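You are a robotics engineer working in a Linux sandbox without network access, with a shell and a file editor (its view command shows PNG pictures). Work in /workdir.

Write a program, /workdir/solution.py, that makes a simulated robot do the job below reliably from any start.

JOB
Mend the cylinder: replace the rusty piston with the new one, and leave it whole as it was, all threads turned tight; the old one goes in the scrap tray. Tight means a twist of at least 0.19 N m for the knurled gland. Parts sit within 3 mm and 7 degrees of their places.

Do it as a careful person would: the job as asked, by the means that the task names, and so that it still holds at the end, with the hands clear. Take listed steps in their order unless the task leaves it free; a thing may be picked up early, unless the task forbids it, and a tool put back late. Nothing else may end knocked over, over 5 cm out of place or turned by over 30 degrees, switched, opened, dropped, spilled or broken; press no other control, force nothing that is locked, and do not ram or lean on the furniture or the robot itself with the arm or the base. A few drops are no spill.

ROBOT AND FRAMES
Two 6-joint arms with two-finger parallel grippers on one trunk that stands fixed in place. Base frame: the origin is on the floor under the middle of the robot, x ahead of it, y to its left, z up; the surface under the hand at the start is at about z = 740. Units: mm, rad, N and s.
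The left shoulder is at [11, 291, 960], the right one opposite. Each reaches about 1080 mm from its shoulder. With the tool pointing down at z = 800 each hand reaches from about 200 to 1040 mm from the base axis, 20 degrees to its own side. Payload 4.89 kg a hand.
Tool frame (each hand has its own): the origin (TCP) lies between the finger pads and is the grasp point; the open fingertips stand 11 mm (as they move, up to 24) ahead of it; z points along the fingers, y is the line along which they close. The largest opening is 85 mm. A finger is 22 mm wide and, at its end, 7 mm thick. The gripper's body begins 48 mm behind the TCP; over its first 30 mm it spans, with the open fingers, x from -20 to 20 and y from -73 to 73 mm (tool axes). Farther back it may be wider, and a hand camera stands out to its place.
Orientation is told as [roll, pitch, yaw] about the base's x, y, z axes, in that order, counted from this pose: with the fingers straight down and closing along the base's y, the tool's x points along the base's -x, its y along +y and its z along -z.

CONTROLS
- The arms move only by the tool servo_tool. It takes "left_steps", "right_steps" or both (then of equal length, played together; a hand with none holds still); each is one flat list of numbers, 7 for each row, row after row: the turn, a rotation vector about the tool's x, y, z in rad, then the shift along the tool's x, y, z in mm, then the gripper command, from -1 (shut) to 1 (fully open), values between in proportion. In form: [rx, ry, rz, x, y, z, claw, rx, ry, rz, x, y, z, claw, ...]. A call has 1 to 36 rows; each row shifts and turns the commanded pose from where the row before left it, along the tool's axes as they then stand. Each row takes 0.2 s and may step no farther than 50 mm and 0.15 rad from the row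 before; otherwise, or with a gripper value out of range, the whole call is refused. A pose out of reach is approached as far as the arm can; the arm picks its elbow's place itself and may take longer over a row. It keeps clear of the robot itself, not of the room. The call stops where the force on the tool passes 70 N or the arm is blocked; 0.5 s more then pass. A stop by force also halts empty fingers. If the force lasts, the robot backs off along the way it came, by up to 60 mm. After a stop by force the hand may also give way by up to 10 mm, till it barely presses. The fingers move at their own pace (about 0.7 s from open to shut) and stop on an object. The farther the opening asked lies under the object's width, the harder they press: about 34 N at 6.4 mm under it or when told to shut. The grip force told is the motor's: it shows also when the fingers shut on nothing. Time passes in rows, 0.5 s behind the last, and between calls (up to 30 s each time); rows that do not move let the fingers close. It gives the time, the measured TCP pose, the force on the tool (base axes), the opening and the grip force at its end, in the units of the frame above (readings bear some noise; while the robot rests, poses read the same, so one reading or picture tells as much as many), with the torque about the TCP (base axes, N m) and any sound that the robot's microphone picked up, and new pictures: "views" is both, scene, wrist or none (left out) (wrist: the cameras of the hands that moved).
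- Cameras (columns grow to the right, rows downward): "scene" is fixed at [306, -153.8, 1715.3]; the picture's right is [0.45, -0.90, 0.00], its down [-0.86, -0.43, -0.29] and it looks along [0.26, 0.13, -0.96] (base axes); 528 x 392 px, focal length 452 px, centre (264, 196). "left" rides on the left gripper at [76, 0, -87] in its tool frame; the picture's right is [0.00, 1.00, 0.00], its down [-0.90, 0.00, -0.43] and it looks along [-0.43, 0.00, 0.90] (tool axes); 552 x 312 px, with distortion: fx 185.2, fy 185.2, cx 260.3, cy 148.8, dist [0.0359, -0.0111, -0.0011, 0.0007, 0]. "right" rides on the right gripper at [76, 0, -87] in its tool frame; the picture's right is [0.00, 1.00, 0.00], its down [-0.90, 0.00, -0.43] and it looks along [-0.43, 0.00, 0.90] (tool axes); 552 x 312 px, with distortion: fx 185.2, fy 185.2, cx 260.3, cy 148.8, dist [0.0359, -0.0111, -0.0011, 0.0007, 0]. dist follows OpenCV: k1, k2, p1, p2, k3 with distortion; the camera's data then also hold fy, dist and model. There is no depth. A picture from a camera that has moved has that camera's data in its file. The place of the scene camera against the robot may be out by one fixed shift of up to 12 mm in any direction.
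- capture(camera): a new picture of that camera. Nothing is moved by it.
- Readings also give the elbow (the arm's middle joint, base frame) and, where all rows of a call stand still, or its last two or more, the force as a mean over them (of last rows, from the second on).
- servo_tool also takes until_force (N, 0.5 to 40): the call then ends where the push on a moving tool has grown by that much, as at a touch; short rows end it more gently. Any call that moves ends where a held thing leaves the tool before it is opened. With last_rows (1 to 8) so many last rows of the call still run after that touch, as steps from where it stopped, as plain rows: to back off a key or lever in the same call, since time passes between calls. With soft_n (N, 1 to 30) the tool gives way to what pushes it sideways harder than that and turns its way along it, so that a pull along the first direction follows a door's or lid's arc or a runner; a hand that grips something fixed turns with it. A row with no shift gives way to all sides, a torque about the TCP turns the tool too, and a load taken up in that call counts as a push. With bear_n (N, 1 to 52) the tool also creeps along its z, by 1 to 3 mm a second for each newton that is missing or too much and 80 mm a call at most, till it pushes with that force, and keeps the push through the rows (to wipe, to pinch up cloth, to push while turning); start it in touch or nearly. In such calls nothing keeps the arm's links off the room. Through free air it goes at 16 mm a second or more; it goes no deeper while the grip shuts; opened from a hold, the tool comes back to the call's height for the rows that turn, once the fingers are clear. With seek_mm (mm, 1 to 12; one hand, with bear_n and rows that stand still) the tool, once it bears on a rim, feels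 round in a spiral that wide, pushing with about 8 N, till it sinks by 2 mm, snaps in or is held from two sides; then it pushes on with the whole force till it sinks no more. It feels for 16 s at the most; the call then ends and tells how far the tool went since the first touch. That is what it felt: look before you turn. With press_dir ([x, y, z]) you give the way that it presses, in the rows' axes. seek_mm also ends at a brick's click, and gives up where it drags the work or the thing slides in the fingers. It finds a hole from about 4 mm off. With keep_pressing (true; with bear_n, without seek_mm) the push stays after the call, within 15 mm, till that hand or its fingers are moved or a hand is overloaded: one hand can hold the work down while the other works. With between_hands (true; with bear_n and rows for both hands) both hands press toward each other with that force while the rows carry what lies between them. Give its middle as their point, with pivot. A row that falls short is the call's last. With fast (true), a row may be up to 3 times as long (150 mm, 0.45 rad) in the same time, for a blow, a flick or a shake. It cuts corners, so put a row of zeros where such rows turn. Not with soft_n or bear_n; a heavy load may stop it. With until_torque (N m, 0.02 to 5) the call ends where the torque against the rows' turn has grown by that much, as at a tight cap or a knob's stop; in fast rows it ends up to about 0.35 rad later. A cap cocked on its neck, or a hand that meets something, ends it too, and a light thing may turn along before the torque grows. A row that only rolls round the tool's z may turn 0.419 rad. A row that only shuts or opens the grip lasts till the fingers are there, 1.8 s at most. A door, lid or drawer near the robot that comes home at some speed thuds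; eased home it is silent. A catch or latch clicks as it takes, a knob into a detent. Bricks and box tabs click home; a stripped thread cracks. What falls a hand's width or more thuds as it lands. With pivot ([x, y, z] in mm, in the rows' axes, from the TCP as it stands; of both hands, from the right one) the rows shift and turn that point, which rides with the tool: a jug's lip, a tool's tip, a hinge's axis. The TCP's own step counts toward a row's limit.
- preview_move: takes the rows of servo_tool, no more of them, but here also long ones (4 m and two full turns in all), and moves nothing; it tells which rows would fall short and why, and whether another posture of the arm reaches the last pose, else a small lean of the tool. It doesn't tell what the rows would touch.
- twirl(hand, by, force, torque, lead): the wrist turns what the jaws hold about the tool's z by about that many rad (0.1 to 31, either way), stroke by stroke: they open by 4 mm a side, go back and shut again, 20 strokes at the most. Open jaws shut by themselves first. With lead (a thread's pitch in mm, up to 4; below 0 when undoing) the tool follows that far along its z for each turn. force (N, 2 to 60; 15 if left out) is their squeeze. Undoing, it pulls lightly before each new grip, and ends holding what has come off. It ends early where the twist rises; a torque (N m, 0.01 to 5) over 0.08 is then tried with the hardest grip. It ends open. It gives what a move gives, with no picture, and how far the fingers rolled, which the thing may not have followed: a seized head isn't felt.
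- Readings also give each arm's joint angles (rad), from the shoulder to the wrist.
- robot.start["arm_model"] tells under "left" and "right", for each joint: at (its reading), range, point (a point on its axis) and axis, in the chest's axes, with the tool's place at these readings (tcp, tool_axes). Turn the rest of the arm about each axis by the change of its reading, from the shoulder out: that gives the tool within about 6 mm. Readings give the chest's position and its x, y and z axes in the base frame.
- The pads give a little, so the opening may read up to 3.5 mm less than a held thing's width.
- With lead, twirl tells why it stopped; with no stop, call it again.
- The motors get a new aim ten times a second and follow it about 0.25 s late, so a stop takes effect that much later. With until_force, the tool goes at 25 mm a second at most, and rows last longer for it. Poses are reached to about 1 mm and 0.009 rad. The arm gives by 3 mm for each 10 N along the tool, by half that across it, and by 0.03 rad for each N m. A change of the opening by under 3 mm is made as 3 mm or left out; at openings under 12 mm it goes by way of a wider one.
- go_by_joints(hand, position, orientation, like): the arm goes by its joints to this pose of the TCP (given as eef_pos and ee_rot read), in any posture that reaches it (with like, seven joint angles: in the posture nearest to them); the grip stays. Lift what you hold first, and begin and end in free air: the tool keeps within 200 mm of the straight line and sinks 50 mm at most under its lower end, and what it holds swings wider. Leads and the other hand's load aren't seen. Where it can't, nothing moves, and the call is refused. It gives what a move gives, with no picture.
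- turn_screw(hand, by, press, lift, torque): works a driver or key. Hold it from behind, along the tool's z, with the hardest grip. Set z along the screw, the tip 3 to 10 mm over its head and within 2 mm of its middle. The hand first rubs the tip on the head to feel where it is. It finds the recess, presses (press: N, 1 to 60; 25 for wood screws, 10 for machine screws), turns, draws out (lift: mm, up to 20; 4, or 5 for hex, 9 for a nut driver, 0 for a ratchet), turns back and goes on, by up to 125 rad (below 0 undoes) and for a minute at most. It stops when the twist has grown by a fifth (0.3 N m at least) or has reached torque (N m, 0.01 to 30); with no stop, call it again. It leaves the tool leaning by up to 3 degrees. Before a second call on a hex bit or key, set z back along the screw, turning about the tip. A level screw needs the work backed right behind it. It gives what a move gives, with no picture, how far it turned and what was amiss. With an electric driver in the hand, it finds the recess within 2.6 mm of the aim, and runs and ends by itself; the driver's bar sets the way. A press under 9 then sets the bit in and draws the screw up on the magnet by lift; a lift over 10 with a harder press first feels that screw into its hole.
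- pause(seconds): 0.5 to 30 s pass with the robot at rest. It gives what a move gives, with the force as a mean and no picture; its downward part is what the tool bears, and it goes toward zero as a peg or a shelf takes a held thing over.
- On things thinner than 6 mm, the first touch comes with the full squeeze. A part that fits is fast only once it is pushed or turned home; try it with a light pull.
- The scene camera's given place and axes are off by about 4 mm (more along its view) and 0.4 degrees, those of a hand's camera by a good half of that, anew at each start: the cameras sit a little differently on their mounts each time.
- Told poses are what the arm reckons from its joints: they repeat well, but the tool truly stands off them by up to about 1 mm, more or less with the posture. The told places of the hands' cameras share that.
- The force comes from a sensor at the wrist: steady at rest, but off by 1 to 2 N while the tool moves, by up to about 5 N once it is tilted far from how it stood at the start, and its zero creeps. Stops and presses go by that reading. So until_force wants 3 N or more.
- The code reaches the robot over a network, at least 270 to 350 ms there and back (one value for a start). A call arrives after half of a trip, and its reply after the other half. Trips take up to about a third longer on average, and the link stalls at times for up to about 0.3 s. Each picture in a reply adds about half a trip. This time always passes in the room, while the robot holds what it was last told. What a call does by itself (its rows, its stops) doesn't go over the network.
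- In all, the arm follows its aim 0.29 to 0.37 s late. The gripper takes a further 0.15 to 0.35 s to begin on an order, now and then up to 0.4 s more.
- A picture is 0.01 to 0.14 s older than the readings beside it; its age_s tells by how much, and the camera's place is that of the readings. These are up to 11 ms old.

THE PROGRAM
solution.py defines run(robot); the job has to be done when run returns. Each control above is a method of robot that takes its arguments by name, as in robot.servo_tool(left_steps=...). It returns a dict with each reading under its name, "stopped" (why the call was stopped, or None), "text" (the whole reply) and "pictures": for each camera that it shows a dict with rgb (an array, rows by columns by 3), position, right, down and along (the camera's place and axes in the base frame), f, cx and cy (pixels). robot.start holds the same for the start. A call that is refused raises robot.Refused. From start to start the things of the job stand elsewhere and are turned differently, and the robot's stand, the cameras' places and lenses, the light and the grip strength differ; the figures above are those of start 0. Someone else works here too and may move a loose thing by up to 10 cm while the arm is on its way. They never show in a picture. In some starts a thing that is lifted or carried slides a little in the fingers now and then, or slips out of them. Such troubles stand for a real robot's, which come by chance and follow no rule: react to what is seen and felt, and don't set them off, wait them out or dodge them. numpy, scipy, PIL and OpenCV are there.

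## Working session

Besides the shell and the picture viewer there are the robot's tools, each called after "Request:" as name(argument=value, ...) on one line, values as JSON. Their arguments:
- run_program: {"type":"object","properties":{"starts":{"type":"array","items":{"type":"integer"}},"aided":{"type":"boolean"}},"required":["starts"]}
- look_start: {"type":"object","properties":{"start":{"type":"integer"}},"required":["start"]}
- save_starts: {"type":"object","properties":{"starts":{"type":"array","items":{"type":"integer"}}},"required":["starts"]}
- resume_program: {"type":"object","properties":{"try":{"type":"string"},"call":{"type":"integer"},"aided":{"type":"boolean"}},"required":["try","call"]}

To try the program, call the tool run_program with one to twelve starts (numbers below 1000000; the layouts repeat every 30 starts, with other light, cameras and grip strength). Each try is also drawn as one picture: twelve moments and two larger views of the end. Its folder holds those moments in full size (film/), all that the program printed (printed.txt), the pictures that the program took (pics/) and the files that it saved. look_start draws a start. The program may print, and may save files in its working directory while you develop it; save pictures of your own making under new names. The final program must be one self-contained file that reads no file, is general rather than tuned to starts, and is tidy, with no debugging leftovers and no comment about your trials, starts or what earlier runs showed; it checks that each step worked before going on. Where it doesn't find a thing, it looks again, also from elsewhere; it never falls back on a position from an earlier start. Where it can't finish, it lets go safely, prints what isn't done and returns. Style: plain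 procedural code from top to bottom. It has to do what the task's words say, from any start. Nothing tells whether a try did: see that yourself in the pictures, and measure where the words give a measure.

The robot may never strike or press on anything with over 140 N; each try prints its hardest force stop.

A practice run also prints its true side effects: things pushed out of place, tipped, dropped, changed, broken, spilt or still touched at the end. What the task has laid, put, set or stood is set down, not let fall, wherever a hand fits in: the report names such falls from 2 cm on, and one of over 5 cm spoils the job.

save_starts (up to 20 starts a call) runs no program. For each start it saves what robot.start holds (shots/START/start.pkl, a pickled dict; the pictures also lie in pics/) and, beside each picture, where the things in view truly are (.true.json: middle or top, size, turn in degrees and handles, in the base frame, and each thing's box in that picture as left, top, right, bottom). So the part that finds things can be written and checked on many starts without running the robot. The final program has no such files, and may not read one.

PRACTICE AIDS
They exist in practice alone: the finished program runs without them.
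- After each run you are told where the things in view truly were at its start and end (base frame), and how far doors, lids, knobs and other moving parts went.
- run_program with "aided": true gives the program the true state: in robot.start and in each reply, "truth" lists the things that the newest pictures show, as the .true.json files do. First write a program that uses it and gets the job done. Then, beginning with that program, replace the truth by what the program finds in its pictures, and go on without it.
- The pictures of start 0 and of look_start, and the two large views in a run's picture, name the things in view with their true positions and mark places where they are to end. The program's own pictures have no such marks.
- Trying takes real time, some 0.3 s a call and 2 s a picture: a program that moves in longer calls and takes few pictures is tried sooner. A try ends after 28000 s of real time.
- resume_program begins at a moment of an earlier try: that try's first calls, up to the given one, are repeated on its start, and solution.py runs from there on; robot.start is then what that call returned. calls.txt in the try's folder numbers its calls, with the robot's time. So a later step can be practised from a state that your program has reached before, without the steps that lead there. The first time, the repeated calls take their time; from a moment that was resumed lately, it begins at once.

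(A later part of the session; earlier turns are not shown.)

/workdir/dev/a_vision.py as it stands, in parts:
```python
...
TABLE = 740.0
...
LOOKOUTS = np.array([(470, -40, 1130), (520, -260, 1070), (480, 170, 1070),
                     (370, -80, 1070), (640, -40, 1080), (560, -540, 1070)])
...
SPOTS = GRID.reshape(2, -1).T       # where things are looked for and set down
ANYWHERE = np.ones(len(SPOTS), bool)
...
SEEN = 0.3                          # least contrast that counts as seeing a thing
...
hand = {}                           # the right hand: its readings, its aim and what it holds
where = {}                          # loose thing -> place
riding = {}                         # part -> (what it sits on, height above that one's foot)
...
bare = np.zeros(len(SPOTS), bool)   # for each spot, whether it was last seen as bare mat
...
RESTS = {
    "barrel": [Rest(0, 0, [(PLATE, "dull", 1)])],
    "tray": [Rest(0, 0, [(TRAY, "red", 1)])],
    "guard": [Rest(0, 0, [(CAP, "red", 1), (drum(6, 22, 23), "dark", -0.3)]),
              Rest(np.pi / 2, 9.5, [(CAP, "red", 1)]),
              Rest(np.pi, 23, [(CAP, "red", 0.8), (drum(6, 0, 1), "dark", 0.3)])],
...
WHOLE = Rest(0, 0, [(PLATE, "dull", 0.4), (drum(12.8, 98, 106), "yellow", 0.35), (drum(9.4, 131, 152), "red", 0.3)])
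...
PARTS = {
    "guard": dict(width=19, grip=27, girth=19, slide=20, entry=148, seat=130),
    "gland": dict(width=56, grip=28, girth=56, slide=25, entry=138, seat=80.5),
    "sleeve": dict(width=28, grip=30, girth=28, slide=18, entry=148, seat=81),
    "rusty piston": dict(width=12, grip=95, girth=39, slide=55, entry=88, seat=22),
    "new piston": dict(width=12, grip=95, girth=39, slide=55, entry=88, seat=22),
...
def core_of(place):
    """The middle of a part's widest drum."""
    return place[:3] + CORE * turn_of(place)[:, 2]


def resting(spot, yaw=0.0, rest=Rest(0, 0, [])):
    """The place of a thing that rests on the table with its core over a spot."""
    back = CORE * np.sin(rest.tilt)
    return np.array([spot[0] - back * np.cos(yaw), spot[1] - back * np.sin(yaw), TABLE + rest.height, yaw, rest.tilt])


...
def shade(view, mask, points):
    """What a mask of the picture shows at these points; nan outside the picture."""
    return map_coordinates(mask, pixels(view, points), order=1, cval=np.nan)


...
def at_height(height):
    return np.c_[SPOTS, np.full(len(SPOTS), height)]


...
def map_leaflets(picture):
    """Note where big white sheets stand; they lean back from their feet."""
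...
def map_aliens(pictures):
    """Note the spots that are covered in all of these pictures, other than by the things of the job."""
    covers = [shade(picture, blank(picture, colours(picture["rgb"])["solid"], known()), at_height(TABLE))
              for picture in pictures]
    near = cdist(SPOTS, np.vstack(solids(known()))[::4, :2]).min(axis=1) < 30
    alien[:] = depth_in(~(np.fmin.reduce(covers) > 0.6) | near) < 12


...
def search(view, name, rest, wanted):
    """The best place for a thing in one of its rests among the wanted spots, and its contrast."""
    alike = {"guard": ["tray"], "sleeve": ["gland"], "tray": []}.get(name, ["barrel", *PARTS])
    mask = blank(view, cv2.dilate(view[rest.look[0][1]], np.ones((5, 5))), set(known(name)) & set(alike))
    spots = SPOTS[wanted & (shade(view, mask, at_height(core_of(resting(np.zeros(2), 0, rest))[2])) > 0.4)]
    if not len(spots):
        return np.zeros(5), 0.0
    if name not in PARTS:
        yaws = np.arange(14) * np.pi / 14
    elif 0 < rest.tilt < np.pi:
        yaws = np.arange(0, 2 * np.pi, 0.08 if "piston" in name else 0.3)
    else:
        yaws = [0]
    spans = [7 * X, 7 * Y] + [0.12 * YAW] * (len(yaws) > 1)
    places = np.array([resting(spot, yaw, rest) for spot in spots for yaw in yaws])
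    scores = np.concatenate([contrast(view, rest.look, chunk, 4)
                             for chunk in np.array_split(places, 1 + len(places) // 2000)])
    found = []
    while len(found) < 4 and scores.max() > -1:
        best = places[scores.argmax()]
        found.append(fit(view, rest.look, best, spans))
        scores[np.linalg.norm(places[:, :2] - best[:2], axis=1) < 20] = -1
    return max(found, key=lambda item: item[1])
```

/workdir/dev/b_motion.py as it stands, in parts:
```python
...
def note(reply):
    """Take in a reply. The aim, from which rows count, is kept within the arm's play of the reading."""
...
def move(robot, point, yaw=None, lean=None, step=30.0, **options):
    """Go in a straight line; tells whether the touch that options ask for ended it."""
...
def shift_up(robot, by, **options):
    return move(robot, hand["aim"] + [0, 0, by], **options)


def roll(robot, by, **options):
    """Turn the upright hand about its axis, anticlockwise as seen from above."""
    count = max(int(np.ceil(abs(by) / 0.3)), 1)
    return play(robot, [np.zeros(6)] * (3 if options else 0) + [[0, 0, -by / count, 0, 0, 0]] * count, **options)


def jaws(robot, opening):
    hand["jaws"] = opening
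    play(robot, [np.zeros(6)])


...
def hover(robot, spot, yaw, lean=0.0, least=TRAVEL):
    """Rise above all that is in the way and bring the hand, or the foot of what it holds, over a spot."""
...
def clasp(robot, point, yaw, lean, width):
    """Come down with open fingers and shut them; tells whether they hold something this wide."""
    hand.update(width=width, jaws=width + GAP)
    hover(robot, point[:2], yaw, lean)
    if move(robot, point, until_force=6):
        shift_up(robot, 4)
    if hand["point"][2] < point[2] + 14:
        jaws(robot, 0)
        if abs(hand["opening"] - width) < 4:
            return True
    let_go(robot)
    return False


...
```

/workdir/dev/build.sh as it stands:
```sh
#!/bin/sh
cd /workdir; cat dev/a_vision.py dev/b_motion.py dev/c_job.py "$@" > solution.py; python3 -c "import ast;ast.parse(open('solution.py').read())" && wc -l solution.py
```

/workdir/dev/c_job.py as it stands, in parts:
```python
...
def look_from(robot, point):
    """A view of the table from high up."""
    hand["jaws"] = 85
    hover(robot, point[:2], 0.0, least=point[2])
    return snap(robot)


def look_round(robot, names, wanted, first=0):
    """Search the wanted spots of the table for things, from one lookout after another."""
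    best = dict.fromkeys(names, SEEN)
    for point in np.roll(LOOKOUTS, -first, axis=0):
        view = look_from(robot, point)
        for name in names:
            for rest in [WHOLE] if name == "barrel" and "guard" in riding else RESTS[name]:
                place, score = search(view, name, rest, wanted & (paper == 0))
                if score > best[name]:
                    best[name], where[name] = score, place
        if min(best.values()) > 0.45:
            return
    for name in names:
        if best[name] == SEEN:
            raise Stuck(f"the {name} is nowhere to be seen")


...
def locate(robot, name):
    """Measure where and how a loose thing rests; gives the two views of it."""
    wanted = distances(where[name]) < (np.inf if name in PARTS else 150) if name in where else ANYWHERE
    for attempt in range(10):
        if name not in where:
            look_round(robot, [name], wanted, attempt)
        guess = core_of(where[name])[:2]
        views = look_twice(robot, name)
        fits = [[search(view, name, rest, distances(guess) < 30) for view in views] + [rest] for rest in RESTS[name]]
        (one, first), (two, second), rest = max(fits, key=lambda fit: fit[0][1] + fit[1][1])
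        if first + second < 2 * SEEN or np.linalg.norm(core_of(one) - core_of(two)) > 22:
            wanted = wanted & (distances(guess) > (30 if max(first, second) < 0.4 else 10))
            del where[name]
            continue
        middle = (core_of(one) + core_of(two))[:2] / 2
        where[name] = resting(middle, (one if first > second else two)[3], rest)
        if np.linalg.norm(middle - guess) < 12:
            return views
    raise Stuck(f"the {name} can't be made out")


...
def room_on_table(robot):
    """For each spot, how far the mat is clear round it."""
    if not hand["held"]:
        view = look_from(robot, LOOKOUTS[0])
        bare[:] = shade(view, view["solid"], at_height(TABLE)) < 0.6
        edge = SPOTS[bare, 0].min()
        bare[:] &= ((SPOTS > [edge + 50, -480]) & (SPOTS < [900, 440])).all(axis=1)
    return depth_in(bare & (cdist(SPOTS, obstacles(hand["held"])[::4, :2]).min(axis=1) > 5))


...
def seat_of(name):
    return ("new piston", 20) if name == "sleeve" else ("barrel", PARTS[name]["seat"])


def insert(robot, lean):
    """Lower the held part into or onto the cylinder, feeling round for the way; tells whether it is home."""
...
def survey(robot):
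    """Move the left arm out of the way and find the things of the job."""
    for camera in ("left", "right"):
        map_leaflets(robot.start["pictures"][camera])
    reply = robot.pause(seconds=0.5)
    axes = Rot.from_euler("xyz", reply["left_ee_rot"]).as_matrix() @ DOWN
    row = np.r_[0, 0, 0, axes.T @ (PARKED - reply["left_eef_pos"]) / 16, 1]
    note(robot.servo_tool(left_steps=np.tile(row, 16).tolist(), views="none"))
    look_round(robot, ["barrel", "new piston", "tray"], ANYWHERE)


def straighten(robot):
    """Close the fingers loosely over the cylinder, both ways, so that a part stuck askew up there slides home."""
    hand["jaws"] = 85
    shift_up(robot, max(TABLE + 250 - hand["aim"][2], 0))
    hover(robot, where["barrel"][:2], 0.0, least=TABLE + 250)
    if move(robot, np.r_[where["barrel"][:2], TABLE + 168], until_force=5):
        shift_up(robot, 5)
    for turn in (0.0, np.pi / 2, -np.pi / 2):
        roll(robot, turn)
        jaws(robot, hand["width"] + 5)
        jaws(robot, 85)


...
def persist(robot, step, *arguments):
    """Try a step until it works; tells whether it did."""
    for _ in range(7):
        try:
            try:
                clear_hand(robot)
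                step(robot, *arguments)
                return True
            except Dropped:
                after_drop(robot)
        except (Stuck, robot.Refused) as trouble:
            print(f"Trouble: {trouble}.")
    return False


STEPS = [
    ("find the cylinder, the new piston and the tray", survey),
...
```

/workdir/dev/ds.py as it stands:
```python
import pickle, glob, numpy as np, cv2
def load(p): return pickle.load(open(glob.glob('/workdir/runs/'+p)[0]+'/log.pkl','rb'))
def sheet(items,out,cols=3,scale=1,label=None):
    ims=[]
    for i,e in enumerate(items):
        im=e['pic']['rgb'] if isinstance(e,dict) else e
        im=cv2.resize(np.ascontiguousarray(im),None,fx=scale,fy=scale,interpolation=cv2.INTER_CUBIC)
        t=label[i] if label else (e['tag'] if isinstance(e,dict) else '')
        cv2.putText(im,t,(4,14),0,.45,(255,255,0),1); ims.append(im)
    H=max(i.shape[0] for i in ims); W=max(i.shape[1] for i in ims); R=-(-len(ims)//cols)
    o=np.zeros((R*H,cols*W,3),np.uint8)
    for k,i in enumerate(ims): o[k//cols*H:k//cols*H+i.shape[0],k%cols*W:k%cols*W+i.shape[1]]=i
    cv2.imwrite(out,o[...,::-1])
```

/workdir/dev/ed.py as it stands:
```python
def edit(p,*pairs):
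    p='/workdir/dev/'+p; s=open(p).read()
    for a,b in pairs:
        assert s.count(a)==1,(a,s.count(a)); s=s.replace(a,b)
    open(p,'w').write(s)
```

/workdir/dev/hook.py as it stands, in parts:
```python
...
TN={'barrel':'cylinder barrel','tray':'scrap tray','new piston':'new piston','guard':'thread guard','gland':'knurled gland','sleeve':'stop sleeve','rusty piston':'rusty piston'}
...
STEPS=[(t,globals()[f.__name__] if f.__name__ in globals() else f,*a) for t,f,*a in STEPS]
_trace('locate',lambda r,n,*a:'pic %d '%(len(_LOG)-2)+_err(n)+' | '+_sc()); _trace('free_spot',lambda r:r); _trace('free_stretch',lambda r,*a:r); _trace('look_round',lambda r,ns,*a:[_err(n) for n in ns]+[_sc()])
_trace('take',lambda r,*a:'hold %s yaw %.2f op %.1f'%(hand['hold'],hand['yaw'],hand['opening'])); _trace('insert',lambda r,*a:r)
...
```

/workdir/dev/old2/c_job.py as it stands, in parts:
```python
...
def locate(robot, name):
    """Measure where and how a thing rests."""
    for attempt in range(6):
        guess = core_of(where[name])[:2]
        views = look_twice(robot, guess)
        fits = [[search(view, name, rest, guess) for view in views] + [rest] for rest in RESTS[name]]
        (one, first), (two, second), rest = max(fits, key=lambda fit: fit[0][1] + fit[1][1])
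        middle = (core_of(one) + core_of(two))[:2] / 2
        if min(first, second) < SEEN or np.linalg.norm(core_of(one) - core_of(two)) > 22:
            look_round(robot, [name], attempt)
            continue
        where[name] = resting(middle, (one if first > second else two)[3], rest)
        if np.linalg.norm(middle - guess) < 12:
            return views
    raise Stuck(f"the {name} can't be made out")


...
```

View /workdir/v_alien.png

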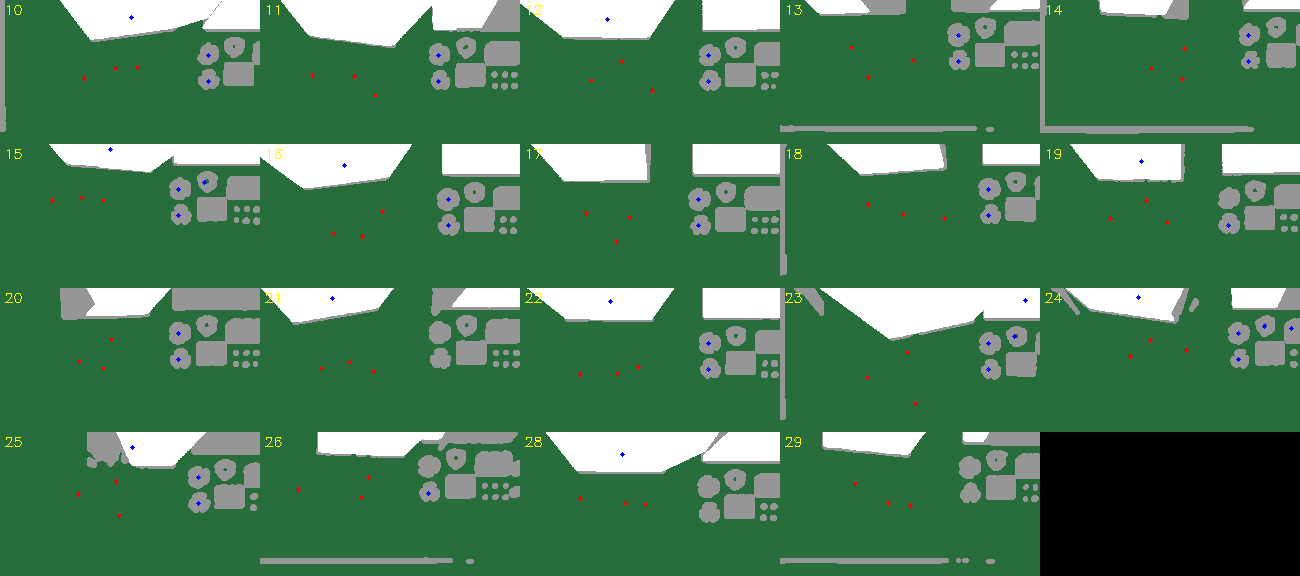

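```bash
cd /workdir && grep -n "DROP\|FORCED\|Trouble\|locate\|look_round\|->" runs/025_start38/log.txt | sed -n 20,75p | cut -c1-190; ls -la runs/025_start38 | head; sed -n 110,125p runs/025_start38/calls.txt | cut -c1-150
```

```text
54:                -> pic 14 [ 552.3 -106.4] yaw 0 tilt 0 err [-0.7  0.6] true -55.0/0 | 0.50 0.56 0.33 0.30
55:              -> hold [ 0.5  0.  95.2] yaw 0.00 op 11.8
58:           FORCED
59:           DROPSTATE [([434.0, 139.0, 797.0], 150)]
60:           DROP at [460.9  99.5 187.4] op 25.8 barrel [460.8  99.7]
64: 304.0 #118   locate barrel
65:              -> pic 16 [460.6  99.9] yaw 49 tilt 0 err [-0.4 -0.1] true -130.0/0 | 0.45 0.44
67: 313.1 #123     locate barrel
68:                -> pic 18 [460.7  99.7] yaw 49 tilt 0 err [-0.3 -0.3] true -130.0/0 | 0.45 0.43
71: 323.4 #127     locate new piston
72: 323.4 #127       look_round ['new piston']  0
73:                  -> ['[ 800.5 -731.4] yaw 0 tilt 0 err [ 366.5 -870.4] true 142.0/150', '0.45 0.43']
74: 349.1 #134       look_round ['new piston']  1
75:                  -> ['[ 523.4 -766.3] yaw 50 tilt 97 err [ 129.4 -857.2] true 142.0/150', '0.28 0.26 0.22 0.23 0.45 0.46']
76: 373.1 #140       look_round ['new piston']  2
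77:                  -> ['[ 722.7 -446. ] yaw 190 tilt 97 err [ 227.1 -595.5] true 142.0/150', '0.24 0.21 0.25 0.28 0.39 0.47']
78: 398.0 #146       look_round ['new piston']  3
79:                  -> ['[ 687.9 -585.9] yaw 287 tilt 97 err [ 272.5 -784.6] true 142.0/150', '0.34 0.43 0.43 0.38 0.40 0.40']
80: 484.1 #162       look_round ['new piston']  4
81:                  -> ['[448.  250.9] yaw 0 tilt 0 err [ 14.  111.9] true 142.0/150', '0.43 0.35 0.39 0.40 0.32 0.41']
82: 567.6 #179       look_round ['new piston']  5
83:                  -> ['[ 672.2 -474.8] yaw 229 tilt 97 err [ 197.1 -661. ] true 142.0/150', '0.39 0.40 0.32 0.42 0.35 0.40']
84: 653.3 #197       look_round ['new piston']  6
85:                  -> ['[ 681.6 -305. ] yaw 241 tilt 97 err [ 217.1 -498.7] true 142.0/150', '0.33 0.38 0.35 0.40 0.37 0.31']
86: 733.2 #213       look_round ['new piston']  7
87:                  -> ['[ 592.4 -439.7] yaw 278 tilt 97 err [ 167.4 -640.6] true 142.0/150', '0.35 0.39 0.37 0.32 0.34 0.38']
88: 814.5 #230       look_round ['new piston']  8
89:                  -> ['[ 792.4 -495. ] yaw 0 tilt 0 err [ 358.4 -634. ] true 142.0/150', '0.37 0.32 0.35 0.38 0.32 0.34']
90: 895.9 #248       look_round ['new piston']  9
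91:                  -> ['[ 524.9 -439.3] yaw 265 tilt 97 err [  85.2 -640.6] true 142.0/150', '0.32 0.38 0.32 0.34 0.34 0.36']
92:Trouble: the new piston can't be made out.
94: 975.3 #264   locate barrel
95:              -> pic 85 [460.7  99.9] yaw 49 tilt 0 err [-0.3 -0.1] true -130.0/0 | 0.17 0.19 0.25 0.21 0.45 0.43
97: 985.9 #268     locate new piston
98: 985.9 #268       look_round ['new piston']  0
99:                  -> ['[ 523.4 -767.1] yaw 51 tilt 97 err [ 129.  -857.7] true 142.0/150', '0.45 0.43 0.44 0.45']
100:1020.4 #276       look_round ['new piston']  1
101:                  -> ['[ 722.3 -448.2] yaw 182 tilt 97 err [ 225.8 -589.6] true 142.0/150', '0.26 0.28 0.43 0.37 0.39 0.46']
102:1055.5 #284       look_round ['new piston']  2
103:                  -> ['[ 801.1 -731.8] yaw 0 tilt 0 err [ 367.1 -870.8] true 142.0/150', '0.34 0.39 0.36 0.34 0.45 0.42']
104:1131.6 #298       look_round ['new piston']  3
105:                  -> ['[ 688.3 -586.4] yaw 287 tilt 97 err [ 272.7 -785.2] true 142.0/150', '0.34 0.42 0.43 0.37 0.39 0.40']
106:1221.2 #314       look_round ['new piston']  4
107:                  -> ['[449.1 250.3] yaw 0 tilt 0 err [ 15.1 111.3] true 142.0/150', '0.43 0.34 0.39 0.40 0.32 0.41']
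108:1309.2 #331       look_round ['new piston']  5
109:                  -> ['[ 671.9 -474.3] yaw 228 tilt 97 err [ 196.3 -660.1] true 142.0/150', '0.40 0.40 0.33 0.42 0.34 0.40']
110:1396.1 #347       look_round ['new piston']  6
111:                  -> ['[ 681.6 -305.4] yaw 241 tilt 97 err [ 217.5 -499.2] true 142.0/150', '0.32 0.37 0.34 0.40 0.37 0.31']
112:1481.3 #365       look_round ['new piston']  7
113:                  -> ['[ 592.8 -440.1] yaw 278 tilt 97 err [ 167.7 -641. ] true 142.0/150', '0.35 0.40 0.37 0.32 0.35 0.39']
114:1563.4 #381       look_round ['new piston']  8
115:                  -> ['[ 793.6 -494.2] yaw 0 tilt 0 err [ 359.6 -633.2] true 142.0/150', '0.37 0.32 0.35 0.37 0.32 0.35']
116:1647.5 #397       look_round ['new piston']  9
117:                  -> ['[ 792.7 -728.6] yaw 92 tilt 97 err [ 356.9 -805. ] true 142.0/150', '0.32 0.37 0.32 0.34 0.34 0.36']
118:Trouble: the new piston can't be made out.
120:1736.7 #413   locate barrel
total 230416
drwxr-xr-x  4 agent agent      4096 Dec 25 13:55 .
drwxr-xr-x 63 agent agent      4096 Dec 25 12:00 ..
-rw-r--r--  1 agent agent     22694 Jan  1  1970 calls.txt
drwxr-xr-x  2 agent agent      4096 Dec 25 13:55 film
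-rw-r--r--  1 agent agent   1462719 Jan  1  1970 film.png
-rw-r--r--  1 agent agent 234333102 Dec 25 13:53 log.pkl
-rw-r--r--  1 agent agent     15607 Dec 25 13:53 log.txt
drwxr-xr-x  2 agent agent     36864 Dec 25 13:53 pics
-rw-r--r--  1 agent agent         0 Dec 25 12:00 printed.txt
110 281.4 s servo_tool
111 285.6 s servo_tool
112 286.8 s servo_tool
113 288.9 s servo_tool
114 291.1 s servo_tool
115 293.4 s servo_tool
116 295.6 s servo_tool
117 297.5 s servo_tool
118 299.7 s servo_tool
119 301.8 s servo_tool
120 304.0 s servo_tool
121 306.0 s servo_tool
122 309.5 s servo_tool
123 309.9 s capture
124 313.1 s servo_tool
125 313.5 s capture
```

```bash
cd /workdir && python3 - <<'E'
import sys; sys.path.insert(0,'/workdir/dev')
from ed import edit
edit('a_vision.py',
('''    spots = SPOTS[wanted & (shade(view, mask, at_height(core_of(resting(np.zeros(2), 0, rest))[2])) > 0.4)]
''','''    level = core_of(resting(np.zeros(2), 0, rest))[2]
    spots = SPOTS[wanted & ~alien & (shade(view, mask, at_height(level)) > 0.4)]
'''))
edit('c_job.py',
('''def look_round(robot, names, wanted, first=0):
    """Search the wanted spots of the table for things, from one lookout after another."""
    best = dict.fromkeys(names, SEEN)
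''','''def look_round(robot, rests, wanted, first=0):
    """Search the wanted spots for things in the rests given for each, from one lookout after another."""
    best = dict.fromkeys(rests, SEEN)
'''),
('''        for name in names:
            for rest in [WHOLE] if name == "barrel" and "guard" in riding else RESTS[name]:
''','''        for name in rests:
            for rest in rests[name]:
'''),
('''    for name in names:
        if best[name] == SEEN:''','''    for name in rests:
        if best[name] == SEEN:'''),
('''    for attempt in range(10):
        if name not in where:
            look_round(robot, [name], wanted, attempt)''','''    for attempt in range(6):
        if name not in where:
            look_round(robot, {name: RESTS[name]}, wanted, attempt)'''),
('''    look_round(robot, ["barrel", "new piston", "tray"], ANYWHERE)
''','''    look_round(robot, {"barrel": [WHOLE], "new piston": RESTS["new piston"][:1], "tray": RESTS["tray"]},
               SPOTS[:, 1] > -480)
    map_aliens([*pictures, look_from(robot, LOOKOUTS[0])])
'''),
('''    for camera in ("left", "right"):
        map_leaflets(robot.start["pictures"][camera])
''','''    pictures = [robot.start["pictures"][camera] for camera in ("left", "right")]
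    for picture in pictures:
        map_leaflets(picture)
'''),
('''        bare[:] &= ((SPOTS > [edge + 50, -480]) & (SPOTS < [900, 440])).all(axis=1)
''','''        bare[:] &= ~alien & ((SPOTS > [edge + 50, -480]) & (SPOTS < [900, 440])).all(axis=1)
'''),
('''    """Try a step until it works; tells whether it did."""
    for _ in range(7):
''','''    """Try a step until it works; tells whether it did."""
    troubles = 0
    for _ in range(9):
'''),
('''            print(f"Trouble: {trouble}.")
    return False''','''            print(f"Trouble: {trouble}.")
            troubles += 1
            if troubles == 4:
                break
    return False'''),
)
E
sed -n 45,66p runs/025_start38/log.txt | cut -c1-200; echo; grep -n "FORCED" -B6 -A14 runs/023_start44/log.txt | sed -n 1,140p | cut -c1-170 | tail -50
```

```text
                SIGN rusty piston 0.73
              -> hold [ 0.7  0.  95.8] yaw 0.00 op 12.2
 220.5 #83   set_down [520.0, -10.0]
                . stopped in row {'until_force': 5.0} p [521.6  -9.3 835.5] foot -0.3 yaw 0.00 push 0.8 twist 0.03 op 12.2
 238.4 #89 install new piston
 238.4 #89   locate barrel
              -> pic 12 [460.8  99.7] yaw 50 tilt 0 err [-0.2 -0.3] true -130.0/0 | 0.55 0.44
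 245.6 #93   take new piston 0.00
 245.6 #93     locate new piston
                -> pic 14 [ 552.3 -106.4] yaw 0 tilt 0 err [-0.7  0.6] true -55.0/0 | 0.50 0.56 0.33 0.30
              -> hold [ 0.5  0.  95.2] yaw 0.00 op 11.8
 267.1 #100   insert 0.00
           HEARD ['heard: thud']
           FORCED
           DROPSTATE [([434.0, 139.0, 797.0], 150)]
           DROP at [460.9  99.5 187.4] op 25.8 barrel [460.8  99.7]
The new piston slipped out of the fingers.
 277.9 #106 straighten
 304.0 #118 install new piston
 304.0 #118   locate barrel
              -> pic 16 [460.6  99.9] yaw 49 tilt 0 err [-0.4 -0.1] true -130.0/0 | 0.45 0.44
 313.1 #123   take new piston 0.00

43-                -> pic 11 [ 694.  -223.8] yaw 69 tilt 0 err [-0.   0.2] true -112.0/0 | 0.52 0.47
44-                SIGN rusty piston 0.60
45-                SIGN rusty piston 0.57
46-              -> hold [ 0.2 -0.  94.7] yaw 0.00 op 12.0
47- 233.6 #85   set_down [565.0, -345.0]
48-           HEARD ['heard: thud']
49:           FORCED
50-           DROP at [ 651.3 -264.3  149.1] op 26.0 barrel [ 694.  -223.8]
51-The rusty piston slipped out of the fingers.
52- 241.9 #90 set_aside rusty piston
53- 241.9 #90   free_spot
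54-              -> [ 485. -295.]
55- 245.0 #92   take rusty piston
56- 245.0 #92     locate barrel
57-                -> pic 14 [ 693.9 -224.1] yaw 69 tilt 0 err [-0.1 -0.1] true -112.0/0 | 0.51 0.46
58-                SIGN rusty piston -0.00
59-                SIGN rusty piston 0.01
60- 252.8 #96     locate rusty piston
61- 252.8 #96       look_round ['rusty piston']  0
62-                  -> ['[ 615.6 -296. ] yaw 223 tilt 97 err [-1.8  7. ] true -40.0/97', '0.29 0.48']
63-                -> pic 17 [ 616.8 -301.9] yaw 225 tilt 97 err [0.3 0.2] true -40.0/97 | 0.17 0.15 0.44 0.48
--
92-              -> pic 30 [ 694.  -223.9] yaw 69 tilt 0 err [-0.   0.1] true -112.0/0 | 0.53 0.46
93- 456.0 #165   take new piston 0.00
94- 456.0 #165     locate new piston
95-                -> pic 32 [ 539.4 -212.4] yaw 0 tilt 0 err [-0.6  0.6] true 2.0/0 | 0.60 0.62 0.32 0.31
96-              -> hold [-0.   0.  95.6] yaw 0.00 op 12.0
97- 477.4 #172   insert 0.00
98:           FORCED
99-           DROP at [ 693.6 -224.7  149.9] op 26.0 barrel [ 694.  -223.9]
100-The new piston slipped out of the fingers.
101- 486.7 #177 install new piston
102- 486.7 #177   locate barrel
103-              -> pic 34 [ 693.5 -224. ] yaw 68 tilt 0 err [0.5 1. ] true -112.0/0 | 0.53 0.43
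104- 494.0 #181   take new piston 0.00
105- 494.0 #181     locate barrel
106-                -> pic 36 [ 693.6 -224.4] yaw 69 tilt 0 err [0.6 0.6] true -112.0/0 | 0.53 0.45
107-                SIGN new piston 0.03
108-                SIGN new piston 0.27
109- 504.3 #185     locate new piston
110- 504.3 #185       look_round ['new piston']  0
111-                  -> ['[ 753.1 -310.9] yaw 301 tilt 97 err [ 103.1 -135.6] true 4.0/13', '0.30 0.43 0.33 0.41 0.20 0.37']
112- 566.7 #199       look_round ['new piston']  1
```

```bash
cd /workdir && python3 - <<'E'
import sys; sys.path.insert(0,'dev')
from ds import *
L=load('025_start38')
sheet(L[16:20],'v_m.png',2,1.3)
E
```

```text
(no output)
```

View /workdir/v_m.png

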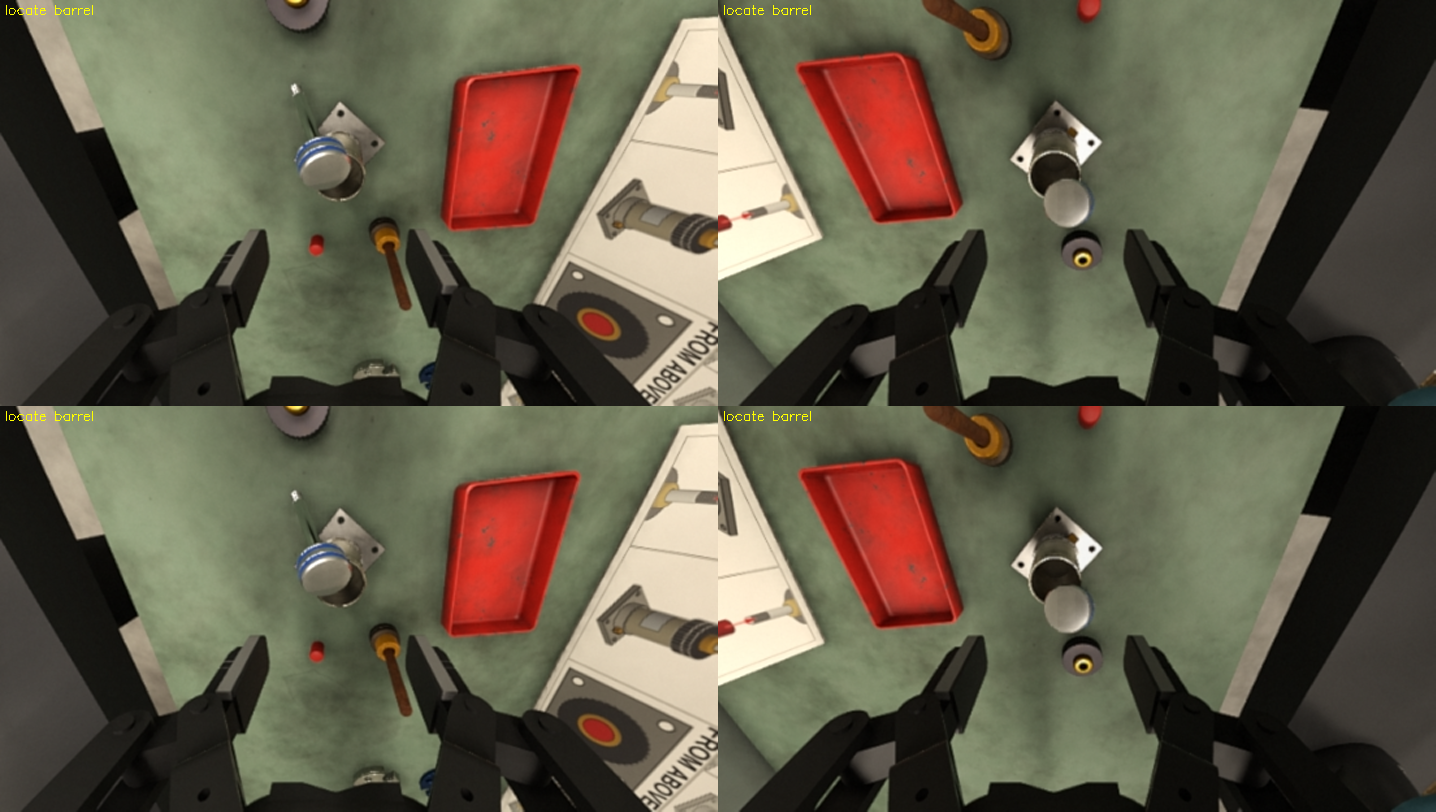

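```bash
cd /workdir && python3 - <<'E'
import sys; sys.path.insert(0,'/workdir/dev')
from ed import edit
edit('c_job.py',
('''def straighten(robot):
    """Close the fingers loosely over the cylinder, both ways, so that a part stuck askew up there slides home."""
    hand["jaws"] = 85
    shift_up(robot, max(TABLE + 250 - hand["aim"][2], 0))
    hover(robot, where["barrel"][:2], 0.0, least=TABLE + 250)
    if move(robot, np.r_[where["barrel"][:2], TABLE + 168], until_force=5):
        shift_up(robot, 5)
    for turn in (0.0, np.pi / 2, -np.pi / 2):
        roll(robot, turn)
        jaws(robot, hand["width"] + 5)
        jaws(robot, 85)
''','''def straighten(robot, name):
    """Comb the top of the cylinder with loose fingers, so that a part caught askew there comes free."""
    axis = where["barrel"][:2]
    hand["jaws"] = 85
    shift_up(robot, max(TABLE + 250 - hand["aim"][2], 0))
    hover(robot, axis, -np.pi / 2, least=TABLE + 250)
    reach(robot, np.r_[axis, TABLE + 168])
    for turn in (0.0, np.pi / 2, np.pi / 2):
        roll(robot, turn)
        jaws(robot, PARTS[name]["width"] + 5)
        jaws(robot, 85)
    if "piston" in name:                # its head can hook over the rim
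        reach(robot, np.r_[axis, TABLE + 104])
        jaws(robot, 56)
        roll(robot, -np.pi, until_torque=0.4)
        jaws(robot, 85)
'''),
('''        straighten(robot)
''','''        straighten(robot, name)
'''))
edit('b_motion.py',
('''def roll(robot, by''','''def reach(robot, point):
    """Come down to a point, or to just above what is in the way."""
    if move(robot, point, until_force=6):
        shift_up(robot, 4)


def roll(robot, by'''),
('''    if move(robot, point, until_force=6):
        shift_up(robot, 4)
    if hand["point"]''','''    reach(robot, point)
    if hand["point"]'''))
E
cat > dev/x6.py <<'E'


# ---- dev: resume after a piston drop at the barrel
def _run(robot):
    hand.update(held=None, hold=np.zeros(3), jaws=85, wanted_lean=0.0, width=12)
    note(robot.pause(seconds=0.5))
    jaws(robot,85); shift_up(robot,60)
    v=look_from(robot,LOOKOUTS[0]); map_leaflets(v)
    for n in ('barrel','tray','guard','gland','rusty piston'):
        t=_K[TN[n]]; where[n]=resting(np.array(t['centre'][:2]),np.radians(t['yaw']))
    riding.update({'sleeve':('rusty piston',20),'new piston':seat_of('new piston')})
    locate(robot,'tray')
    print('before',_K['new piston']['centre'],_K['new piston']['tilt'],_K['cylinder barrel']['centre'])
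    straighten(robot,'new piston')
    v=look_from(robot,LOOKOUTS[0])
    print('after',_K['new piston']['centre'],_K['new piston']['tilt'],_K['cylinder barrel']['centre'])
    print(persist(robot,install,'new piston'))
E
sed -i "s/_trace('look_round',lambda r,ns,\*a:\[_err(n) for n in ns\]/_trace('look_round',lambda r,ns,*a:[_err(n) for n in ns]/" dev/hook.py; dev/build.sh dev/hook.py dev/x6.py; sed -n 100,110p runs/025_start38/calls.txt; sed -n 174,184p runs/023_start44/calls.txt
```

```text
1060 solution.py
100 260.4 s servo_tool
101 265.3 s servo_tool
102 267.1 s servo_tool
103 270.6 s servo_tool
104 273.0 s servo_tool
105 274.7 s servo_tool
106 275.1 s capture
107 276.8 s servo_tool
108 277.9 s servo_tool
109 280.1 s servo_tool
110 281.4 s servo_tool
174 477.4 s servo_tool
175 480.4 s servo_tool
176 482.3 s servo_tool
177 484.0 s servo_tool
178 485.6 s servo_tool
179 486.7 s servo_tool
180 490.3 s servo_tool
181 490.7 s capture
182 494.0 s servo_tool
183 494.4 s capture
184 500.6 s servo_tool
```

Request:
resume_program(try="025_start38", call=108, aided=true)

```text
start 38: the program ran to its end; ended at 1994 s after 354 calls; force stops 0; side effects: none; picture: runs/026_start38/film.png
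truly, at the start (base frame, mm): cylinder barrel middle [462.0, 99.0, 784.0], turned -131.0 degrees; new piston middle [553.0, -107.0, 803.0], turned -55.0 degrees; thread guard middle [462.0, 99.0, 881.0], turned -131.0 degrees; knurled gland middle [462.0, 99.0, 832.0], turned -131.0 degrees; rusty piston middle [462.0, 99.0, 825.0], turned -131.0 degrees; scrap tray top [636.0, 94.0, 744.0], turned 5.0 degrees; scrap tray middle [636.0, 94.0, 755.0], turned -175.0 degrees
truly, at the end (base frame, mm): cylinder barrel middle [461.0, 100.0, 784.0], turned -130.0 degrees; new piston middle [487.0, 61.0, 797.0], turned -29.0 degrees; stop sleeve middle [521.0, -9.0, 770.0], turned -97.0 degrees; thread guard middle [431.0, -29.0, 751.0], turned -132.0 degrees; knurled gland middle [426.0, 241.0, 755.0], turned 21.0 degrees; rusty piston middle [521.0, -9.0, 803.0], turned -97.0 degrees; scrap tray top [636.0, 94.0, 744.0], turned 5.0 degrees; flex disc middle [695.0, -475.0, 746.0], turned -90.0 degrees; flange screw middle [686.0, -607.0, 763.0], turned -90.0 degrees; flange screw middle [638.0, -607.0, 763.0], turned -90.0 degrees; thin lobed hub middle [660.0, -345.0, 756.0], turned -55.0 degrees; leaflet middle [879.0, -530.0, 873.0], turned -90.0 degrees; screw block middle [662.0, -655.0, 752.0], turned -90.0 degrees; spacer bush middle [560.0, -615.0, 748.0], turned -90.0 degrees; thick lobed hub middle [531.0, -345.0, 756.0], turned -90.0 degrees; spacer bush middle [505.0, -615.0, 748.0], turned -90.0 degrees
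truly, parts that move: brown box inner wall turns from 90 (shut) to 0 (open) degrees: 0 at the start, 0 to 0 on the way, 0 at the end
```

```bash
cd /workdir && head -50 runs/026_start38/log.txt | cut -c1-200; python3 - <<'E'
import sys; sys.path.insert(0,'dev')
from ds import *
L=load('026_start38')
sheet([L[0],L[3],L[4],L[5]],'v_m.png',2,1.3)
E
```

```text
 284.5 #4 locate tray
            -> pic 1 [636.9  94.1] yaw 6 tilt 0 err [0.9 0.1] true -175.0/0 | 0.51 0.56
before [434.0, 139.0, 797.0] 150 [461.0, 100.0, 784.0]
 292.3 #8 straighten new piston
after [487.0, 61.0, 797.0] 150 [461.0, 100.0, 784.0]
 339.4 #27 install new piston
 339.4 #27   locate barrel
              -> pic 4 [461.2  99.3] yaw 50 tilt 0 err [ 0.2 -0.7] true -130.0/0 | 0.55 0.30
 347.2 #31   take new piston 0.00
 347.2 #31     locate barrel
                -> pic 6 [461.   99.6] yaw 50 tilt 0 err [-0.  -0.4] true -130.0/0 | 0.55 0.31
                SIGN new piston 0.38
                SIGN new piston 0.06
 357.5 #35     locate new piston
 357.5 #35       look_round   0
                  -> ['[483.8 188.7] yaw 278 tilt 97 err [ 5.8 65.8] true -29.0/150', '0.45 0.43 0.42 0.59']
 408.8 #43       look_round   1
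                  -> ['[ 723.1 -444.6] yaw 191 tilt 97 err [ 174.8 -517.8] true -29.0/150', '0.00 0.00 0.40 0.42 0.40 0.46']
 459.8 #51       look_round   2
                  -> ['[ 801.7 -732.9] yaw 0 tilt 0 err [ 314.7 -793.9] true -29.0/150', '0.34 0.40 0.37 0.39 0.45 0.43']
 560.5 #65       look_round   3
                  -> ['[ 688.4 -586.3] yaw 287 tilt 97 err [ 219.6 -707.2] true -29.0/150', '0.35 0.43 0.43 0.44 0.40 0.40']
 661.9 #84       look_round   4
                  -> ['[ 522.6 -766.2] yaw 51 tilt 97 err [  75.4 -778.9] true -29.0/150', '0.37 0.40 0.35 0.39 0.44 0.45']
 727.4 #96       look_round   5
                  -> ['[ 672.  -473.9] yaw 229 tilt 97 err [ 144.  -582.1] true -29.0/150', '0.39 0.40 0.32 0.42 0.34 0.40']
Trouble: the new piston can't be made out.
 824.0 #113 install new piston
 824.0 #113   locate barrel
              -> pic 45 [460.7  99.8] yaw 50 tilt 0 err [-0.3 -0.2] true -130.0/0 | 0.13 0.18 0.26 0.26 0.55 0.32
 834.5 #117   take new piston 0.00
 834.5 #117     locate new piston
 834.5 #117       look_round   0
                  -> ['[ 800.9 -731.8] yaw 0 tilt 0 err [ 313.9 -792.8] true -29.0/150', '0.45 0.42']
 863.3 #124       look_round   1
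                  -> ['[484.3 187.6] yaw 278 tilt 97 err [ 6.2 64.6] true -29.0/150', '0.27 0.26 0.21 0.22 0.44 0.57']
 889.7 #131       look_round   2
                  -> ['[ 722.2 -447.9] yaw 183 tilt 97 err [ 172.7 -511.8] true -29.0/150', '0.00 0.16 0.00 0.00 0.39 0.46']
 913.2 #138       look_round   3
                  -> ['[ 688.2 -586.3] yaw 288 tilt 97 err [ 220.4 -706.9] true -29.0/150', '0.34 0.43 0.44 0.44 0.40 0.41']
1016.8 #157       look_round   4
                  -> ['[ 523.7 -767.9] yaw 52 tilt 97 err [  75.5 -779.9] true -29.0/150', '0.37 0.40 0.34 0.40 0.45 0.46']
1087.2 #171       look_round   5
                  -> ['[ 672.5 -473.7] yaw 229 tilt 97 err [ 144.8 -582.3] true -29.0/150', '0.39 0.40 0.33 0.41 0.35 0.40']
Trouble: the new piston can't be made out.
1185.0 #189 install new piston
1185.0 #189   locate barrel
              -> pic 78 [460.7 100.1] yaw 50 tilt 0 err [-0.3  0.1] true -130.0/0 | 0.13 0.17 0.25 0.26 0.55 0.32
1195.5 #193   take new piston 0.00
1195.5 #193     locate new piston
```

View /workdir/v_m.png

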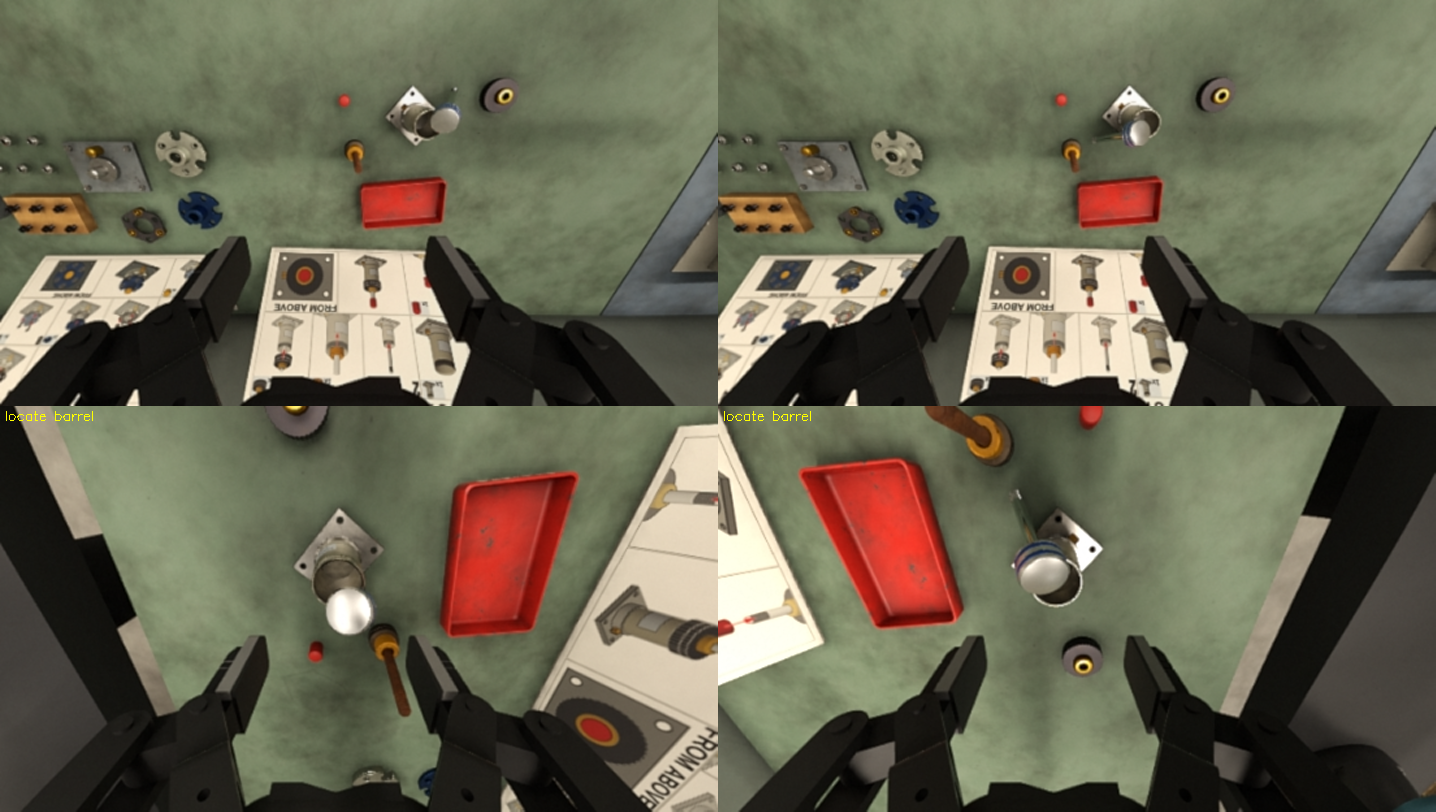

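```bash
cd /workdir && python3 - <<'E'
import sys; sys.path.insert(0,'/workdir/dev')
from ed import edit
edit('c_job.py',
('''    if "piston" in name:                # its head can hook over the rim
        reach(robot, np.r_[axis, TABLE + 104])
        jaws(robot, 56)
        roll(robot, -np.pi, until_torque=0.4)
        jaws(robot, 85)
''',''),
('''    """Comb the top of the cylinder with loose fingers, so that a part caught askew there comes free."""
''','''    """Close the fingers loosely over the cylinder, both ways, so that a part stuck askew up there slides home."""
'''),
('''    hover(robot, axis, -np.pi / 2, least=TABLE + 250)
    reach(robot, np.r_[axis, TABLE + 168])
    for turn in (0.0, np.pi / 2, np.pi / 2):''','''    hover(robot, axis, 0.0, least=TABLE + 250)
    reach(robot, np.r_[axis, TABLE + 168])
    for turn in (0.0, np.pi / 2, -np.pi / 2):'''))
E
rm -f runs/025_start38/log.pkl runs/026_start38/log.pkl; dev/build.sh dev/hook.py; df -h /workdir | tail -1
```

```text
1038 solution.py
/dev/vda        252G  4.2G   78G   6% /
```

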